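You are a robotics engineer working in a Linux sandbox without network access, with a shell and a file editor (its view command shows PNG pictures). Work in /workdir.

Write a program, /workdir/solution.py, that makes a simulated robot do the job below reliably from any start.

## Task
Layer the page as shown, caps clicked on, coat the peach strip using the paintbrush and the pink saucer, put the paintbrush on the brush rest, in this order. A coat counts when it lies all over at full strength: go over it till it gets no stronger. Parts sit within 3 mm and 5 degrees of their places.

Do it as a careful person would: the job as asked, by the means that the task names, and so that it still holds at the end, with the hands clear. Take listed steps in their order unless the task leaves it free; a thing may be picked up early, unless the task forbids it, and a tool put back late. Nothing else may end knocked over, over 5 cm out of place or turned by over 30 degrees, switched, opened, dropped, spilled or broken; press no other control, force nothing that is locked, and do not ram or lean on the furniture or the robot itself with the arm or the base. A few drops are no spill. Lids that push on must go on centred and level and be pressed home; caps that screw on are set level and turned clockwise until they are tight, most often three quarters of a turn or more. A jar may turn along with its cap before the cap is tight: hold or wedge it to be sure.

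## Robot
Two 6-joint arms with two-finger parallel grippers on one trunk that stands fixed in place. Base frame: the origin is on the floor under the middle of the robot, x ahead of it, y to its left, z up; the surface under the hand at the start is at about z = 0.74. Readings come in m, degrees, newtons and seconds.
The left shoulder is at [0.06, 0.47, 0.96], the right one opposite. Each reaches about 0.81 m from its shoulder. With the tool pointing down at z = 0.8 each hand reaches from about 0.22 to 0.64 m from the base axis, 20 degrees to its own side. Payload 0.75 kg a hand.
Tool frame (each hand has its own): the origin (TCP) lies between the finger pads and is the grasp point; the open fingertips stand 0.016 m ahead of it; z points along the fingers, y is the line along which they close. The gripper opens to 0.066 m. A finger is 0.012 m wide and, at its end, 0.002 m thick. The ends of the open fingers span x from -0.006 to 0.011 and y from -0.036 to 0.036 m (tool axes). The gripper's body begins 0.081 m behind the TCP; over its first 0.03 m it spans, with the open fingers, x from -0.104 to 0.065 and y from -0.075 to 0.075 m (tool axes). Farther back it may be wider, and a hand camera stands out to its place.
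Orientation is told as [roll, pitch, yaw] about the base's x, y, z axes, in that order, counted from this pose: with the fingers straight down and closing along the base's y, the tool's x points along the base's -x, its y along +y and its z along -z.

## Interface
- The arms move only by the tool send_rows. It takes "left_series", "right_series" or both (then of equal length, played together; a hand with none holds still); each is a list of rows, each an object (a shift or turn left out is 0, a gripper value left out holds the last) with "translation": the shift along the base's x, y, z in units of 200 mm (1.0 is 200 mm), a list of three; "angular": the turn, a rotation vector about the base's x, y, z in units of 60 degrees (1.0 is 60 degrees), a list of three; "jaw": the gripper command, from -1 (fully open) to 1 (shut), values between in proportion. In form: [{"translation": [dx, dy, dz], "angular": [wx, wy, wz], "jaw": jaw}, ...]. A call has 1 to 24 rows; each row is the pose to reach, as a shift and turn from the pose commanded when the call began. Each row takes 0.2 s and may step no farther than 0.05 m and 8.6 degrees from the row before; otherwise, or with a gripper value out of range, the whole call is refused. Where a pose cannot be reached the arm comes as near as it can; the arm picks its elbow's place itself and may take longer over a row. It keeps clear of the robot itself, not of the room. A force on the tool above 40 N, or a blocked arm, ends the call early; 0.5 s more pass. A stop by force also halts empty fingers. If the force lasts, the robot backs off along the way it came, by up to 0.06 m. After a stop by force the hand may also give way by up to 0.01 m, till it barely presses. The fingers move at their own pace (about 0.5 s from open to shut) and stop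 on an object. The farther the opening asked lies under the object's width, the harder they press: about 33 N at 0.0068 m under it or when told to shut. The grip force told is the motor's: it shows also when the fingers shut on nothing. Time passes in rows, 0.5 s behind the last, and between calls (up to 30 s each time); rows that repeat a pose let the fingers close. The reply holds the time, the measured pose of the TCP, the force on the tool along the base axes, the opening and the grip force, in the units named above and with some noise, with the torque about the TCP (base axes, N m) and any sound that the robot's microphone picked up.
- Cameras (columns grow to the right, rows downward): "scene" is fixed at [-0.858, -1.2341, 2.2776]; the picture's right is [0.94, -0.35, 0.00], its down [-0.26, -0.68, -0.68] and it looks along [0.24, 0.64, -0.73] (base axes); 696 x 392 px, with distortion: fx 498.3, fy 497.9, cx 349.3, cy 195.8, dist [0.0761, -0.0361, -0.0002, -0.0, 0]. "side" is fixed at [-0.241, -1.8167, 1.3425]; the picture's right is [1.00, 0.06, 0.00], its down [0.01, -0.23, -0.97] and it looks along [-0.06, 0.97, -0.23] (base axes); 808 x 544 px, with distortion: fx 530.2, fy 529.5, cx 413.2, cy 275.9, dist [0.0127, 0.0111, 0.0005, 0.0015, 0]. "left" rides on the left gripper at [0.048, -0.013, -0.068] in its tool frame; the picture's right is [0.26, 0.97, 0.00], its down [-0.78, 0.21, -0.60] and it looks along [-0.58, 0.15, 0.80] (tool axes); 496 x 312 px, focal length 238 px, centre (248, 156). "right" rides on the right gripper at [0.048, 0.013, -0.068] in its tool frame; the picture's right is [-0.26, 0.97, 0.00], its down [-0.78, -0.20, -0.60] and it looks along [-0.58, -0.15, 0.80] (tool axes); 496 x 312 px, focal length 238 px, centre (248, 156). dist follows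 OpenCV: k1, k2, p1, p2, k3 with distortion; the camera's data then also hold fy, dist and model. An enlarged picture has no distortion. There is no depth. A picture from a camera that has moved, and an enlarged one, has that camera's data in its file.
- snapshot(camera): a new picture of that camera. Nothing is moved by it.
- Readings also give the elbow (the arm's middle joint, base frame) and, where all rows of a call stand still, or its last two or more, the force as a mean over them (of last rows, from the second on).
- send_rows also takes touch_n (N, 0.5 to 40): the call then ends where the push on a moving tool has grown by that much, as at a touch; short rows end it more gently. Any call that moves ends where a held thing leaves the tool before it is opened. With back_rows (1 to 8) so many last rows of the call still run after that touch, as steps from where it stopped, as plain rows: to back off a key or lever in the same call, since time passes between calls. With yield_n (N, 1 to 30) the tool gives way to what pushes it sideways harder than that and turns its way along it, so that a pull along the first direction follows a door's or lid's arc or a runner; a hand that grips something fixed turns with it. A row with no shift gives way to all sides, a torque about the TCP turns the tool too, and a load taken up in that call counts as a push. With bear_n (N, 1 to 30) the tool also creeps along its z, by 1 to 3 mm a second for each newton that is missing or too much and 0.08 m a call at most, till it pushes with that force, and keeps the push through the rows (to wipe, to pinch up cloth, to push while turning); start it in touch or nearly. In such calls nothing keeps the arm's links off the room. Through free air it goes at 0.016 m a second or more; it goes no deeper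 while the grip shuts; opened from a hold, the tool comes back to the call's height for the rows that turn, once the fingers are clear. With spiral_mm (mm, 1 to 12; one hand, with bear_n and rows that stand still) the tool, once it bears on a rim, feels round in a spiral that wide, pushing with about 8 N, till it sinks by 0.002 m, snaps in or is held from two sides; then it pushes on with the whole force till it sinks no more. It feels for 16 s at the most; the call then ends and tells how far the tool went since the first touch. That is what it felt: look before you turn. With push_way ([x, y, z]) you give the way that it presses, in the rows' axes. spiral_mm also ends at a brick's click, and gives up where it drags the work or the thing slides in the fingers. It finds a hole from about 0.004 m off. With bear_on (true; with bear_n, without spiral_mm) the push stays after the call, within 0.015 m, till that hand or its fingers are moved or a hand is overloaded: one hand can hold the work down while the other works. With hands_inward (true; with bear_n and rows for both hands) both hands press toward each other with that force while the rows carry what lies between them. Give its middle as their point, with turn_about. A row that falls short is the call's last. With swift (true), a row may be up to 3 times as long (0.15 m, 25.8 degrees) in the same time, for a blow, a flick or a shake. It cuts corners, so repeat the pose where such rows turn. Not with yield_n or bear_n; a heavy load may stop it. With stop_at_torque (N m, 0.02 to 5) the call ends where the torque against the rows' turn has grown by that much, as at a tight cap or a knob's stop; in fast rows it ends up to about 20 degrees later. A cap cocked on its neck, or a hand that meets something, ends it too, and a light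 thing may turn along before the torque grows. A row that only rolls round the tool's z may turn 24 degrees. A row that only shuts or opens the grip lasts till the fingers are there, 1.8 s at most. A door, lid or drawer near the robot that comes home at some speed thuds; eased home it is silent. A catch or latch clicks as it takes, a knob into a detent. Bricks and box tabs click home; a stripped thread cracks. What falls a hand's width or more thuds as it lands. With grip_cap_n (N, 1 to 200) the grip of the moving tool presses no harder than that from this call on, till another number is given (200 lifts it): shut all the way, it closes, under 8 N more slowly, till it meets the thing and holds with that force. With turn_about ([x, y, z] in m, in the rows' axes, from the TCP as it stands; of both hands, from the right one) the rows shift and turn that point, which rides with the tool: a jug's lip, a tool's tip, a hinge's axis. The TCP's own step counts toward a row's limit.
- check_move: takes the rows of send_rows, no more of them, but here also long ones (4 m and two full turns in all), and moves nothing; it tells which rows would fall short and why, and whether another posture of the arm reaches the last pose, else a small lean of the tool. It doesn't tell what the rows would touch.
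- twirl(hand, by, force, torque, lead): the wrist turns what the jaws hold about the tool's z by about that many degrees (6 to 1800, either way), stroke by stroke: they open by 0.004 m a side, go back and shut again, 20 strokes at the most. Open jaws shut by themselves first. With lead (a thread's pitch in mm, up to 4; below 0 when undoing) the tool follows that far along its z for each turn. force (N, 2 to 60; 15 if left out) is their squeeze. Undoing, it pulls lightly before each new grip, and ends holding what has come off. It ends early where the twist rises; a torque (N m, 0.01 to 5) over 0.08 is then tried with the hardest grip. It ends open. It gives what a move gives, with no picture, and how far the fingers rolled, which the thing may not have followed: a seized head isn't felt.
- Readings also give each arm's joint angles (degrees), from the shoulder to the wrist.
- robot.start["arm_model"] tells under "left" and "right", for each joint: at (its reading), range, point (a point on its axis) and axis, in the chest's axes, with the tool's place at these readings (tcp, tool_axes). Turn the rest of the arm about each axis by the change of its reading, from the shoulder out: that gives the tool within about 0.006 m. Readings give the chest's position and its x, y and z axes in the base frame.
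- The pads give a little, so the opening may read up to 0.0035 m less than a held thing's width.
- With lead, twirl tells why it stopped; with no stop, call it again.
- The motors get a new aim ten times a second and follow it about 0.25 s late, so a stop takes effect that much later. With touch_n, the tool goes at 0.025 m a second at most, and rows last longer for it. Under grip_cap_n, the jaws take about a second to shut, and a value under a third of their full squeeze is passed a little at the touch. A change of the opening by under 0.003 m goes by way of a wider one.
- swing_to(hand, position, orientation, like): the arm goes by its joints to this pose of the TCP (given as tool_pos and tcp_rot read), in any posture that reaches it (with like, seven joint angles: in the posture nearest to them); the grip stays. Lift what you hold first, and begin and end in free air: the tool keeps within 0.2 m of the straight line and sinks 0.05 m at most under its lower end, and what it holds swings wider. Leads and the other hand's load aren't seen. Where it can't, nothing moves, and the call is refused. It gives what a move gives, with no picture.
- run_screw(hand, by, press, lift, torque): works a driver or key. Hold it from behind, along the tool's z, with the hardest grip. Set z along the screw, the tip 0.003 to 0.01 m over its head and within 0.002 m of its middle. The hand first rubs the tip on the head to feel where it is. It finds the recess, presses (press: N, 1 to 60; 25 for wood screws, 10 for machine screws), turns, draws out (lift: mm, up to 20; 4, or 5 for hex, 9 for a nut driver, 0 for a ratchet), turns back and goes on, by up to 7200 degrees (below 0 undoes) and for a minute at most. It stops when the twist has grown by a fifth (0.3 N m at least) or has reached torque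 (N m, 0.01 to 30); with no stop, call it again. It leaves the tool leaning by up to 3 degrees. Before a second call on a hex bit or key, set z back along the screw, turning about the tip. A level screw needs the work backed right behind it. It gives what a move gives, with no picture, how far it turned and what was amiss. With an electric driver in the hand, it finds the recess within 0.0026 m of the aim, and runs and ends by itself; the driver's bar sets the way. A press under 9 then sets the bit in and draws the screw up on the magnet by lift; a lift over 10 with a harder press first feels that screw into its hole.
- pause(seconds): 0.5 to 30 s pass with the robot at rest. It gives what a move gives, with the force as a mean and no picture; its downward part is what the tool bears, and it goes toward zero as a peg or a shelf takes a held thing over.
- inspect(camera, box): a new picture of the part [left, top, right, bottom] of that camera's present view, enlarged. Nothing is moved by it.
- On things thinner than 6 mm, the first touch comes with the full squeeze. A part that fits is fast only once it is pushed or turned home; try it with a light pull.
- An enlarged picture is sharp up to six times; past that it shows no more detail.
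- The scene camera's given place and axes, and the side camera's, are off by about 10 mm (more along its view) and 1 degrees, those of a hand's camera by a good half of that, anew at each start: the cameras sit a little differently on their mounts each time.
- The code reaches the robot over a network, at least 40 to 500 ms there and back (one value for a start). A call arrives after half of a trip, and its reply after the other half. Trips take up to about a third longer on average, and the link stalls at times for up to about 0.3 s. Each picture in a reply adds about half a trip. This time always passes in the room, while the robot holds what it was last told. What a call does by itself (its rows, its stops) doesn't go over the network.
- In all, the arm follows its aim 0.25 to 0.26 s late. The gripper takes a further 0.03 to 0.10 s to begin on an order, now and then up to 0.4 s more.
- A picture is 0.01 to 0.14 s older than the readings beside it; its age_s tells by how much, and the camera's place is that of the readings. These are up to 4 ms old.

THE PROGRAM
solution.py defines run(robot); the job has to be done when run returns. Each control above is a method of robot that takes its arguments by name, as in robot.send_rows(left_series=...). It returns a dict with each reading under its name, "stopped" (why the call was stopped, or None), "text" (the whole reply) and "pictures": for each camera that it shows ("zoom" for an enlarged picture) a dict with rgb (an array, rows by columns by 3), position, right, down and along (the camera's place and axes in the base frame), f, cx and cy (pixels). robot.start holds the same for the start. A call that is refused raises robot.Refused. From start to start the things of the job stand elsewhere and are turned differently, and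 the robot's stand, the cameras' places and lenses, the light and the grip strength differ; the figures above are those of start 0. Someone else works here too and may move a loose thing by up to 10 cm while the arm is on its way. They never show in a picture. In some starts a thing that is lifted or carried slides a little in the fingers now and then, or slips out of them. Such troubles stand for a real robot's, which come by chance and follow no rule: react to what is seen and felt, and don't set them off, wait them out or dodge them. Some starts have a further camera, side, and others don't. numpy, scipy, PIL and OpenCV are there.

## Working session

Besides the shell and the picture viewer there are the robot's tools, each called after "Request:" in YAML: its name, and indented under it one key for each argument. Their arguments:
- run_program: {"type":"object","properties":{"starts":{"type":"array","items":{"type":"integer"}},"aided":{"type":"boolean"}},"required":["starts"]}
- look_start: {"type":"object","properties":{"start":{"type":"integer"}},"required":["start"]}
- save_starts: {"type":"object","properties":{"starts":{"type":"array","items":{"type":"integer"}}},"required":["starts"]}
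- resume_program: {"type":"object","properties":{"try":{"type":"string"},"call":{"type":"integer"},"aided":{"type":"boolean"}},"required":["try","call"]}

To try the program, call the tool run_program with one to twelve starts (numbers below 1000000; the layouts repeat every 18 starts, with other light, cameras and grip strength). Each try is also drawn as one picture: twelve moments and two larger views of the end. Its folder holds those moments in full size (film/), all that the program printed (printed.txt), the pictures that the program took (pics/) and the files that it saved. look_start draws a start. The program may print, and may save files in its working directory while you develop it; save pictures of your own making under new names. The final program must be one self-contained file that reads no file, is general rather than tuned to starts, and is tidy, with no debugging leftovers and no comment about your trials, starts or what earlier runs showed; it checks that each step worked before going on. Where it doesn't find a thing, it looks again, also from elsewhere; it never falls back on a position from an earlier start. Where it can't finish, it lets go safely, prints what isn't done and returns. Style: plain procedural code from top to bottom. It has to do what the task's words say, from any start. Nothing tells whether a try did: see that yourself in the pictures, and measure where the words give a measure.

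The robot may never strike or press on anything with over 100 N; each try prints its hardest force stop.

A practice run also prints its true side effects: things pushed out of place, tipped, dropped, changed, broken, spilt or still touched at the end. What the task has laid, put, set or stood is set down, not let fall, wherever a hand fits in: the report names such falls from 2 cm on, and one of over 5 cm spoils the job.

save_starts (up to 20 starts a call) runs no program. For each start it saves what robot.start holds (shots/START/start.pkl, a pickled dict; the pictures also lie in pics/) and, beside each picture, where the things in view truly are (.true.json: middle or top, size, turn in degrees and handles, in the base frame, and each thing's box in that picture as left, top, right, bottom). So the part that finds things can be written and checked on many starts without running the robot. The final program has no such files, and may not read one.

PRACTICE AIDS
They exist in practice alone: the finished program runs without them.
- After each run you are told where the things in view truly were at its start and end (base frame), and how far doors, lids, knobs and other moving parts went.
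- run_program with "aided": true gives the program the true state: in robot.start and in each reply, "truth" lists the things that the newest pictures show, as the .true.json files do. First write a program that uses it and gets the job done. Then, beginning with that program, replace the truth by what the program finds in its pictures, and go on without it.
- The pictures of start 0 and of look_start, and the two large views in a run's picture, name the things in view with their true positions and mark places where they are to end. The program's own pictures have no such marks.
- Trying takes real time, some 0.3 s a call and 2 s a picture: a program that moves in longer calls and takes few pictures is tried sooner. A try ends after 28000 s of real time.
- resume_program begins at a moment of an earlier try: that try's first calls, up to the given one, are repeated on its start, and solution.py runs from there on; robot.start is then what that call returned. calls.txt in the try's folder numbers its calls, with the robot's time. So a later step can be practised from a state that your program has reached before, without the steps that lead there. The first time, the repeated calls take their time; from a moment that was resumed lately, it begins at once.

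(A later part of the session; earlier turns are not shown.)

```bash
cd /workdir && awk '/STEP coat_strip/{p=1} p' runs/081_start111/log.txt | grep -v "settle\|sight\|let go\|  loc" | cut -c1-170 | head -130
```

```text
[451] STEP coat_strip [] t=848
[451] TAKE right brush [  19 -482    7] tilt 1 yaw -15 pitch 13 w 0.03 score 3.38
[458]   held 0.0116 [-0.6  0.  -0.3  0.3  0.1  0.2]
[462] SHOWN loaded False grip [ 3  6 10] pitch 12.3 roll -30 w 0.0091
[463] T shown pivot [  14 -117   79] bend 0.1 slope 23 pitch 13.0 roll -33 err [ 0.1 -0.7 -1.5]
[463] SETBACK the paintbrush has shifted in the fingers
[475] FIND brush True [ -23 -234   30] -1 0
[475] TAKE right brush [ -23 -234   30] tilt 0 yaw 0 pitch 50 w 0.03 score 4.02
[482]   held 0.0087 [-0.9 -0.7  3.   0.1 -0.2  0.1]
[486] SHOWN loaded False grip [-18   2   3] pitch 50.5 roll -30 w 0.0087
[487] T shown pivot [   9 -117   73] bend 0.1 slope 25 pitch 49.5 roll -29 err [0.4 1.5 0.7]
[488]   shades 105/102 103/104 105/103 105/106 99/103 103/100 103/101
[498] SHOWN loaded False grip [-18   1   2] pitch 50.9 roll -30 w 0.0087
[499] T shown pivot [  12 -117   68] bend 0.1 slope 24 pitch 49.8 roll -29 err [ 0.2  0.4 -0.3]
[500]   shades 105/102 103/104 105/103 106/106 99/103 103/100 103/101
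[511] SHOWN loaded True grip [-19   1   2] pitch 49.6 roll -30 w 0.0086
[512] T shown pivot [  12 -117   69] bend 0.1 slope 24 pitch 49.7 roll -28 err [-0.9 -0.9 -1.4]
[512] STROKE [-0.063  0.063] 0.001 [(60, 35, 1.9), (70, 35, 2.0)]
[522] SHOWN loaded True grip [-19   1   2] pitch 44.1 roll -30 w 0.0087
[523] T shown pivot [  15 -119   76] bend 0.1 slope 20 pitch 44.6 roll -29 err [-0.2 -2.2 -2.1]
[524]   shades 104/101 102/103 104/102 104/105 99/102 101/99 99/97
[535] SHOWN loaded True grip [-18   2   3] pitch 44.3 roll -30 w 0.0086
[536] T shown pivot [  11 -118   68] bend 0.1 slope 25 pitch 44.6 roll -29 err [-1.  -1.3 -2.3]
[536] STROKE [-0.063  0.063] 0.002 [(60, 30, 1.7), (70, 35, 2.0)]
[546] SHOWN loaded True grip [-19   2   3] pitch 38.6 roll -30 w 0.0086
[547] T shown pivot [  14 -116   77] bend 0.1 slope 19 pitch 38.6 roll -29 err [-0.7 -2.2 -1.5]
[548]   shades 103/101 102/103 104/102 104/104 99/102 101/99 96/97
[559] SHOWN loaded True grip [-18   2   3] pitch 38.5 roll -30 w 0.0086
[560] T shown pivot [  10 -116   68] bend 0.1 slope 25 pitch 38.8 roll -30 err [-0.6 -0.8 -1.3]
[560] STROKE [-0.063  0.063] 0.003 [(50, 25, 1.6), (70, 35, 2.0)]
[570] SHOWN loaded True grip [-20   2   4] pitch 32.1 roll -30 w 0.0086
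[571] T shown pivot [  15 -116   77] bend 0.1 slope 19 pitch 33.0 roll -29 err [-2.3 -2.4 -1.8]
[572]   shades 103/101 102/103 104/102 104/104 97/102 99/98 93/95
[579] TAKE right brush [ -28 -235   30] tilt 0 yaw 0 pitch 50 w 0.03 score 2.82
[586]   held 0.011 [-1.9 -0.6  2.1  0.1 -0.3 -0. ]
[590] SHOWN loaded True grip [-20   0   7] pitch 48.9 roll 0 w 0.011
[591] T shown pivot [   9 -116   71] bend 0.1 slope 25 pitch 49.5 roll 0 err [-1.4  1.4 -0.9]
[602] SHOWN loaded True grip [-19   2   3] pitch 48.4 roll -30 w 0.0086
[603] T shown pivot [  12 -118   70] bend 0.1 slope 25 pitch 48.9 roll -31 err [-0.1 -0.9 -1.3]
[603] STROKE [-0.063  0.063] 0.004 [(60, 35, 1.8), (70, 35, 2.0)]
[613] SHOWN loaded True grip [-19   2   3] pitch 41.5 roll -30 w 0.0086
[614] T shown pivot [  16 -117   80] bend 0.1 slope 18 pitch 40.9 roll -30 err [-0.1 -0.7 -0.8]
[615]   shades 104/101 104/104 106/103 106/106 98/103 90/98 60/94
[626] SHOWN loaded True grip [-19   2   3] pitch 41.2 roll -30 w 0.0086
[627] T shown pivot [  10 -118   67] bend 0.1 slope 25 pitch 41.2 roll -30 err [-0.1 -0.9 -1.3]
[627] STROKE [-0.063  0.063] 0.0 [(60, 30, 1.7), (70, 35, 2.0)]
[637] SHOWN loaded True grip [-18   2   4] pitch 36.4 roll -30 w 0.0086
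[638] T shown pivot [  14 -117   75] bend 0.1 slope 21 pitch 36.9 roll -30 err [-0.6 -1.4 -2.1]
[639]   shades 104/101 104/104 105/103 106/106 98/103 90/98 60/94
[649] SHOWN loaded True grip [-19   1   3] pitch 36.5 roll -30 w 0.0086
[650] T shown pivot [   9 -118   66] bend 0.1 slope 26 pitch 37.0 roll -29 err [-1.2 -2.1 -2.9]
[650] STROKE [-0.063  0.063] 0.001 [(60, 25, 1.5), (70, 35, 2.0)]
[660] SHOWN loaded True grip [-19   2   4] pitch 30.5 roll -30 w 0.0086
[661] T shown pivot [  14 -116   76] bend 0.1 slope 19 pitch 30.8 roll -29 err [-0.5 -1.7 -2.2]
[662]   shades 104/101 104/104 106/103 106/106 98/103 90/98 60/94
[669] TAKE right brush [ -26 -236   30] tilt 0 yaw 0 pitch 50 w 0.03 score 3.51
[675]   held 0.0086 [-0.5 -0.4  3.   0.2 -0.3 -0. ]
[679] SHOWN loaded True grip [-19   2   3] pitch 50.0 roll -30 w 0.0086
[680] T shown pivot [   9 -119   72] bend 0.1 slope 25 pitch 50.3 roll -32 err [ 0.1 -0.5 -0.8]
[691] SHOWN loaded True grip [-19   1   2] pitch 50.3 roll -30 w 0.0086
[692] T shown pivot [  11 -117   68] bend 0.1 slope 25 pitch 50.4 roll -31 err [-0.9 -1.  -0.9]
[692] STROKE [-0.063  0.063] 0.002 [(60, 35, 1.9), (70, 35, 2.0)]
[702] SHOWN loaded True grip [-20   1   1] pitch 44.8 roll -30 w 0.0086
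[703] T shown pivot [  14 -118   75] bend 0.1 slope 21 pitch 45.7 roll -31 err [-0.6 -3.1 -3.2]
[704]   shades 104/101 103/104 105/103 105/106 98/103 90/97 60/92
[715] SHOWN loaded True grip [-19   1   2] pitch 45.1 roll -30 w 0.0086
[716] T shown pivot [  10 -120   67] bend 0.1 slope 25 pitch 45.3 roll -30 err [-0.8 -2.3 -1.9]
[716] STROKE [-0.063  0.063] 0.003 [(50, 30, 1.8), (70, 35, 2.0)]
[726] SHOWN loaded True grip [-19   1   2] pitch 37.9 roll -30 w 0.0086
[727] T shown pivot [  15 -119   78] bend 0.1 slope 19 pitch 38.7 roll -30 err [-0.3 -4.1 -2.8]
[728]   shades 104/101 103/104 105/103 106/106 96/103 89/97 60/92
[738] SHOWN loaded True grip [-19   1   2] pitch 38.4 roll -30 w 0.0086
[739] T shown pivot [  11 -118   66] bend 0.1 slope 26 pitch 38.9 roll -30 err [-1.  -2.6 -2.4]
[739] STROKE [-0.063  0.063] 0.004 [(50, 25, 1.6), (70, 35, 2.0)]
[749] SHOWN loaded True grip [-19   2   3] pitch 31.1 roll -30 w 0.0086
[750] T shown pivot [  15 -117   79] bend 0.1 slope 18 pitch 31.6 roll -30 err [-0.9 -2.7 -2.6]
[751]   shades 104/101 103/104 105/103 106/106 95/103 89/97 60/91
[758] TAKE right brush [ -26 -236   30] tilt 0 yaw 0 pitch 50 w 0.03 score 3.80
[765]   held 0.011 [-1.4 -0.4  2.6  0.2 -0.3 -0. ]
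[769] SHOWN loaded True grip [-19   0   5] pitch 49.8 roll 0 w 0.011
[770] T shown pivot [   8 -115   70] bend 0.1 slope 25 pitch 49.9 roll -1 err [-1.   0.7 -1.5]
[779] SHOWN loaded True grip [-19   1   2] pitch 47.0 roll -30 w 0.0086
[780] T shown pivot [  14 -116   75] bend 0.1 slope 23 pitch 47.3 roll -31 err [ 0.4 -1.4 -0.8]
[780] STROKE [-0.063  0.063] 0.004 [(50, 30, 1.8), (70, 35, 2.0)]
[790] SHOWN loaded True grip [-18   1   2] pitch 39.0 roll -30 w 0.0086
[791] T shown pivot [  16 -117   78] bend 0.1 slope 19 pitch 40.5 roll -31 err [ 0.3 -3.  -3.5]
[792]   shades 103/100 102/102 103/102 104/104 96/102 89/97 61/92
[803] SHOWN loaded True grip [-19   1   2] pitch 39.3 roll -30 w 0.0086
[804] T shown pivot [  10 -118   66] bend 0.1 slope 26 pitch 40.0 roll -30 err [-0.8 -3.3 -2.5]
[804] STROKE [-0.063  0.063] 0.004 [(50, 25, 1.6), (70, 35, 2.0)]
[814] SHOWN loaded True grip [-21   2   3] pitch 32.1 roll -30 w 0.0086
[815] T shown pivot [  14 -118   78] bend 0.1 slope 19 pitch 32.9 roll -30 err [-2.4 -3.8 -2.1]
[816]   shades 104/101 103/104 105/103 105/106 96/103 89/97 61/92
[824] TAKE right brush [ -28 -234   30] tilt 0 yaw -1 pitch 50 w 0.03 score 2.82
[832]   held 0.0087 [-3.1 -0.5  2.8  0.2 -0.3 -0. ]
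[836] SHOWN loaded True grip [-18   2   4] pitch 50.8 roll -30 w 0.0087
[837] T shown pivot [   8 -117   71] bend 0.1 slope 27 pitch 51.6 roll -32 err [-0.5 -0.5 -1.1]
[847] SHOWN loaded True grip [-18   1   2] pitch 51.4 roll -30 w 0.0087
[848] T shown pivot [  10 -115   67] bend 0.1 slope 26 pitch 51.3 roll -31 err [-0.8 -1.  -1.6]
[848] STROKE [-0.063  0.063] 0.004 [(60, 35, 1.9), (70, 35, 2.0)]
[858] SHOWN loaded True grip [-18   1   3] pitch 43.4 roll -30 w 0.0087
[859] T shown pivot [  15 -117   79] bend 0.1 slope 17 pitch 43.1 roll -30 err [-0.9 -1.  -2. ]
[860]   shades 103/100 103/103 104/102 104/104 96/102 89/88 61/59
[871] SHOWN loaded True grip [-18   2   3] pitch 43.4 roll -30 w 0.0087
[872] T shown pivot [  10 -116   66] bend 0.1 slope 25 pitch 43.5 roll -30 err [-0.8 -1.2 -2.7]
[872] STROKE [-0.063  0.042] 0.0 [(60, 30, 1.7), (70, 35, 2.0)]
[882] SHOWN loaded True grip [-18   2   4] pitch 38.3 roll -30 w 0.0087
[883] T shown pivot [  14 -117   75] bend 0.1 slope 20 pitch 38.4 roll -30 err [-0.8 -1.2 -1.9]
[884]   shades 104/101 103/103 105/103 105/105 93/103 88/88 60/59
[894] SHOWN loaded True grip [-20   2   4] pitch 38.4 roll -30 w 0.0086
[895] T shown pivot [  10 -117   67] bend 0.1 slope 25 pitch 38.6 roll -29 err [-3.7 -2.2 -0.5]
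[895] STROKE [-0.063  0.042] 0.001 [(50, 25, 1.6), (70, 35, 2.0)]
[905] SHOWN loaded True grip [-18   2   4] pitch 34.1 roll -30 w 0.0086
[906] T shown pivot [  10 -117   75] bend 0.1 slope 21 pitch 34.8 roll -30 err [-2.  -1.1 -2.1]
[907]   shades 104/101 103/103 105/103 106/105 94/103 88/88 60/59
[914] TAKE right brush [ -25 -236   30] tilt 0 yaw 0 pitch 50 w 0.03 score 3.80
[921]   held 0.011 [-2.1 -0.4  2.8  0.3 -0.3 -0. ]
[925] SHOWN loaded True grip [-19   0   5] pitch 49.6 roll 0 w 0.011
[926] T shown pivot [   8 -115   70] bend 0.1 slope 25 pitch 49.4 roll -0 err [-1.8  1.2 -1.6]
[935] SHOWN loaded True grip [-18   1   2] pitch 46.4 roll -30 w 0.0087
[936] T shown pivot [  11 -118   74] bend 0.1 slope 23 pitch 46.9 roll -32 err [-0.6 -1.5 -1.9]
[936] STROKE [-0.063  0.042] 0.002 [(50, 30, 1.8), (70, 35, 2.0)]
[946] SHOWN loaded True grip [-19   1   1] pitch 40.0 roll -30 w 0.0087
[947] T shown pivot [  15 -118   77] bend 0.1 slope 19 pitch 40.8 roll -31 err [-1.  -3.5 -2.7]
[948]   shades 104/101 105/104 108/103 108/107 92/104 86/89 60/58
[959] SHOWN loaded True grip [-18   1   1] pitch 40.2 roll -30 w 0.0086
[960] T shown pivot [   8 -118   64] bend 0.1 slope 26 pitch 41.2 roll -30 err [-0.7 -2.7 -3. ]
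[960] STROKE [-0.063  0.042] 0.003 [(60, 30, 1.6), (70, 35, 2.0)]
[970] SHOWN loaded True grip [-18   1   2] pitch 33.6 roll -30 w 0.0086
[971] T shown pivot [  16 -117   77] bend 0.1 slope 19 pitch 34.6 roll -30 err [-0.6 -3.1 -3.6]
```

```bash
cd /workdir && for s in 100 102 103 105 107 109; do echo == $s; awk '/STEP coat_strip/{p=1} p' runs/081_start$s/log.txt | grep "shades\|STROKE\|SHOWN\|TAKE" | awk '/SHOWN/{s=$0; sub(/.*pitch/,"",s); sub(/roll/,"r",s); sub(/ w.*/,"",s); next} /STROKE/{sub(/.*STROKE/,""); k=$0; next} /shades/{sub(/.*shades/,""); print $0 " |" s " |" k; k=""; next} {print}' | cut -c1-150; done
```

```text
== 100
[356] TAKE right brush [ -23 -235   30] tilt 0 yaw 0 pitch 45 w 0.03 score 4.07
 105/101 104/104 106/103 107/106 100/103 104/101 102/100 | 44.4 r 0 |
 105/101 105/104 107/103 108/106 101/104 103/100 99/98 | 35.7 r -30 | [-0.063  0.063] 0.0 [(50, 25, 1.5), (70, 35, 2.0)]
 97/99 67/102 66/102 97/106 93/104 97/100 93/96 | 29.7 r -30 | [-0.063  0.063] 0.001 [(60, 21, 1.4), (70, 35, 2.0)]
[420] TAKE right brush [ -23 -236   30] tilt 0 yaw 0 pitch 45 w 0.03 score 4.07
 96/98 67/102 66/102 98/107 93/104 89/99 61/94 | 38.1 r -30 | [-0.063  0.063] 0.0 [(50, 25, 1.6), (70, 35, 2.0)]
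 97/98 67/100 67/100 97/106 93/104 88/99 60/94 | 32.4 r -30 | [-0.063  0.063] 0.0 [(60, 25, 1.5), (70, 35, 2.0)]
 66/96 62/97 67/98 98/104 90/103 86/98 60/91 | 27.3 r -30 | [-0.063  0.063] 0.001 [(70, 21, 1.3), (70, 35, 2.0)]
[504] TAKE right brush [ -23 -235   30] tilt 0 yaw 0 pitch 45 w 0.03 score 4.07
 65/96 63/97 67/98 98/107 90/104 86/98 60/90 | 38.0 r -30 | [-0.063  0.063] 0.0 [(50, 25, 1.5), (70, 35, 2.0)]
 65/95 62/94 60/94 58/107 85/104 86/88 60/56 | 32.0 r -30 | [-0.063  0.063] 0.001 [(60, 25, 1.5), (70, 35, 2.0)]
 65/92 63/62 60/63 59/103 54/104 64/88 60/56 | 28.2 r -30 | [-0.063  0.042] 0.0 [(70, 21, 1.3), (70, 35, 2.0)]
[588] TAKE right brush [ -23 -236   30] tilt 0 yaw 0 pitch 44 w 0.03 score 4.06
 65/91 63/62 61/64 59/103 54/104 64/88 60/56 | 38.2 r -30 | [-0.063  0.042] 0.0 [(50, 25, 1.5), (70, 35, 2.0)]
 65/60 63/58 61/56 60/59 54/84 64/81 61/57 | 34.2 r -30 | [-0.063  0.042] 0.001 [(70, 25, 1.5), (70, 35, 2.0)]
 65/60 63/58 61/56 60/59 54/56 64/60 60/57 | 30.6 r -30 | [0.021 0.042] 0.0 [(60, 21, 1.4), (70, 35, 2.0)]
[673] TAKE right brush [ -24 -236   30] tilt 0 yaw 0 pitch 45 w 0.03 score 4.06
 65/60 63/57 61/55 59/58 54/55 64/60 60/56 | 37.8 r -30 | [-0.063  0.063] 0.0 [(50, 25, 1.5), (70, 35, 2.0)]
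== 102
[315] TAKE right brush [  -2 -327   16] tilt 1 yaw 29 pitch 13 w 0.03 score 4.16
[333] TAKE right brush [  -5 -149   26] tilt 0 yaw 0 pitch 29 w 0.03 score 4.56
 103/100 104/102 105/101 105/104 101/102 103/100 101/99 | 31.1 r -30 |
 104/100 106/102 108/101 109/106 101/104 103/100 99/96 | 28.5 r -30 | [-0.063  0.063] 0.0 [(60, 35, 1.9), (70, 35, 2.0)]
 105/92 106/63 109/63 109/99 101/99 101/96 93/90 | 24.5 r -30 | [-0.063  0.063] 0.001 [(70, 35, 1.9), (70, 35, 2.0)]
 100/60 103/58 103/55 99/58 92/55 87/60 61/57 | 27.5 r -30 | [-0.063  0.063] 0.0 [(70, 35, 1.9), (70, 35, 2.0)]
 65/60 63/59 61/56 59/58 54/56 65/60 61/58 | 28.7 r -30 | [-0.063  0.042] 0.0 [(60, 35, 1.9), (70, 35, 2.0)]
 65/60 63/59 60/56 59/58 54/56 65/60 62/58 | 28.6 r -30 | [-0.063  0.063] 0.0 [(60, 35, 1.9), (70, 35, 2.0)]
== 103
[380] TAKE right brush [   1 -495    7] tilt 1 yaw -14 pitch 48 w 0.03 score -1.27
 105/100 106/103 109/103 109/107 102/104 105/100 102/98 | 49.1 r 0 |
 102/96 101/94 102/92 103/97 92/96 95/95 93/96 | 46.5 r 0 | [-0.063  0.063] 0.0 [(50, 25, 1.5), (60, 35, 1.9)]
 66/92 64/93 61/92 60/96 54/96 65/94 60/93 | 43.9 r 0 | [-0.063  0.063] 0.0 [(50, 21, 1.4), (60, 35, 1.8)]
 66/61 64/58 62/63 60/97 55/96 65/94 61/90 | 42.1 r 0 | [-0.063  0.063] 0.0 [(50, 21, 1.4), (70, 30, 1.8)]
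 66/61 64/58 62/63 60/97 55/96 65/85 61/56 | 38.3 r -30 | [0.    0.063] 0.0 [(50, 21, 1.3), (70, 30, 1.8)]
 66/61 64/58 62/63 60/97 54/93 65/83 60/56 | 35.3 r -30 | [0.    0.042] 0.0 [(60, 21, 1.3), (80, 35, 1.9)]
[505] TAKE right brush [ -25 -234   30] tilt 0 yaw 0 pitch 49 w 0.03 score -1.03
 66/61 64/58 62/56 60/59 54/88 65/83 61/56 | 43.7 r 0 | [0.    0.042] 0.001 [(50, 21, 1.4), (60, 35, 1.9)]
 66/61 64/58 62/56 60/58 55/55 65/60 60/56 | 42.0 r 0 | [0.021 0.042] 0.0 [(50, 21, 1.3), (70, 30, 1.8)]
 66/61 64/58 62/56 60/59 55/55 65/60 61/56 | 38.3 r 0 | [-0.063  0.063] 0.0 [(50, 21, 1.2), (70, 30, 1.8)]
== 105
[278] TAKE right brush [  40 -519    7] tilt 1 yaw 14 pitch 13 w 0.03 score 4.00
[297] TAKE right brush [  -9 -149   26] tilt 0 yaw 0 pitch 29 w 0.03 score 4.80
 105/101 106/103 110/103 110/108 103/106 105/102 102/100 | 29.1 r -30 |
 103/63 106/60 109/59 110/63 100/61 99/64 93/61 | 27.1 r -30 | [-0.063  0.063] 0.0 [(50, 35, 2.0), (70, 35, 2.0)]
 103/62 106/60 109/59 110/63 97/60 90/63 62/61 | 25.1 r -30 | [-0.063  0.063] 0.0 [(50, 35, 2.0), (70, 35, 2.0)]
 99/62 103/60 107/58 110/62 94/60 87/63 61/61 | 23.1 r -30 | [-0.063  0.042] 0.0 [(50, 35, 2.0), (70, 35, 2.0)]
 99/62 103/60 107/58 109/62 61/60 65/63 62/61 | 21.0 r -30 | [-0.063  0.042] 0.0 [(50, 35, 2.0), (70, 35, 2.0)]
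 96/62 103/60 106/58 106/62 61/60 65/63 62/60 | 19.6 r -30 | [-0.063  0.   ] 0.0 [(50, 35, 2.0), (70, 35, 2.0)]
 65/61 64/59 61/58 61/62 56/59 65/62 61/60 | 18.7 r -30 | [-0.063  0.   ] 0.001 [(50, 35, 2.0), (70, 35, 2.0)]
 65/61 64/59 61/57 61/61 55/59 65/62 62/60 | 17.5 r -30 | [-0.063  0.063] 0.0 [(50, 35, 2.0), (70, 35, 2.0)]
== 107
[433] TAKE right brush [  39 -525    7] tilt 1 yaw 15 pitch 13 w 0.03 score 3.85
[452] TAKE right brush [  -7 -150   26] tilt 0 yaw 0 pitch 29 w 0.03 score 4.68
 105/100 107/103 110/103 111/108 103/106 107/101 103/99 | 29.0 r -30 |
 99/59 101/57 105/54 108/58 99/56 101/60 97/58 | 26.9 r -30 | [-0.063  0.063] 0.0 [(50, 35, 2.0), (70, 35, 2.0)]
 64/59 92/58 101/55 102/58 59/56 65/60 61/58 | 25.8 r -30 | [-0.063  0.063] 0.0 [(50, 35, 2.0), (70, 35, 2.0)]
 64/59 92/58 100/55 99/59 59/56 65/60 62/59 | 22.8 r -30 | [-0.042  0.   ] 0.0 [(50, 35, 2.0), (70, 35, 2.0)]
 64/59 92/58 100/55 99/59 59/56 65/60 62/59 | 20.7 r -30 | [-0.042  0.   ] 0.001 [(50, 35, 2.0), (70, 35, 2.0)]
 64/59 90/58 89/55 60/58 55/56 65/60 62/59 | 15.4 r -30 | [-0.042  0.   ] 0.002 [(50, 35, 2.0), (70, 35, 2.0)]
[577] TAKE right brush [ -25 -235   30] tilt 0 yaw 0 pitch 38 w 0.03 score 4.43
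 64/59 63/58 60/55 59/59 55/56 65/60 62/58 | 39.7 r -30 | [-0.042 -0.021] 0.0 [(50, 35, 2.0), (70, 35, 2.0)]
[619] TAKE right brush [   8 -241   33] tilt 7 yaw 11 pitch 7 w 0.03 score 3.65
[637] TAKE right brush [  -6 -150   26] tilt 0 yaw 0 pitch 29 w 0.03 score 4.66
[651] TAKE right brush [ -15 -153   26] tilt 0 yaw 1 pitch 30 w 0.03 score 4.63
 64/59 63/58 60/55 59/58 54/56 64/59 61/58 | 29.7 r -30 |
 64/59 63/58 60/55 60/59 55/57 65/60 62/59 | 28.0 r -30 | [-0.063  0.063] 0.0 [(50, 35, 2.0), (70, 35, 2.0)]
== 109
[293] TAKE right brush [ -22 -234   30] tilt 0 yaw 0 pitch 49 w 0.03 score 4.34
 105/101 107/104 109/103 110/107 103/105 106/101 102/99 | 51.2 r -30 |
 102/93 98/63 98/56 99/60 92/88 97/93 96/96 | 49.2 r -30 | [-0.063  0.063] 0.0 [(50, 35, 2.0), (70, 35, 2.0)]
 103/93 98/64 98/57 99/60 59/57 66/62 62/59 | 46.9 r -30 | [-0.063  0.063] 0.0 [(50, 35, 2.0), (70, 35, 2.0)]
 100/93 97/63 90/56 60/60 56/57 66/61 62/59 | 45.1 r -30 | [-0.063  0.   ] 0.0 [(50, 35, 2.0), (70, 35, 2.0)]
 66/61 64/59 61/56 60/60 55/57 66/61 62/59 | 44.2 r -30 | [-0.063 -0.021] 0.0 [(50, 35, 2.0), (70, 35, 2.0)]
 66/61 64/59 61/56 61/60 55/57 66/61 62/59 | 43.3 r -30 | [-0.063  0.063] 0.0 [(50, 35, 2.0), (70, 35, 2.0)]
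[424] TAKE right brush [ -27 -233   30] tilt 0 yaw 0 pitch 50 w 0.03 score 3.84
```

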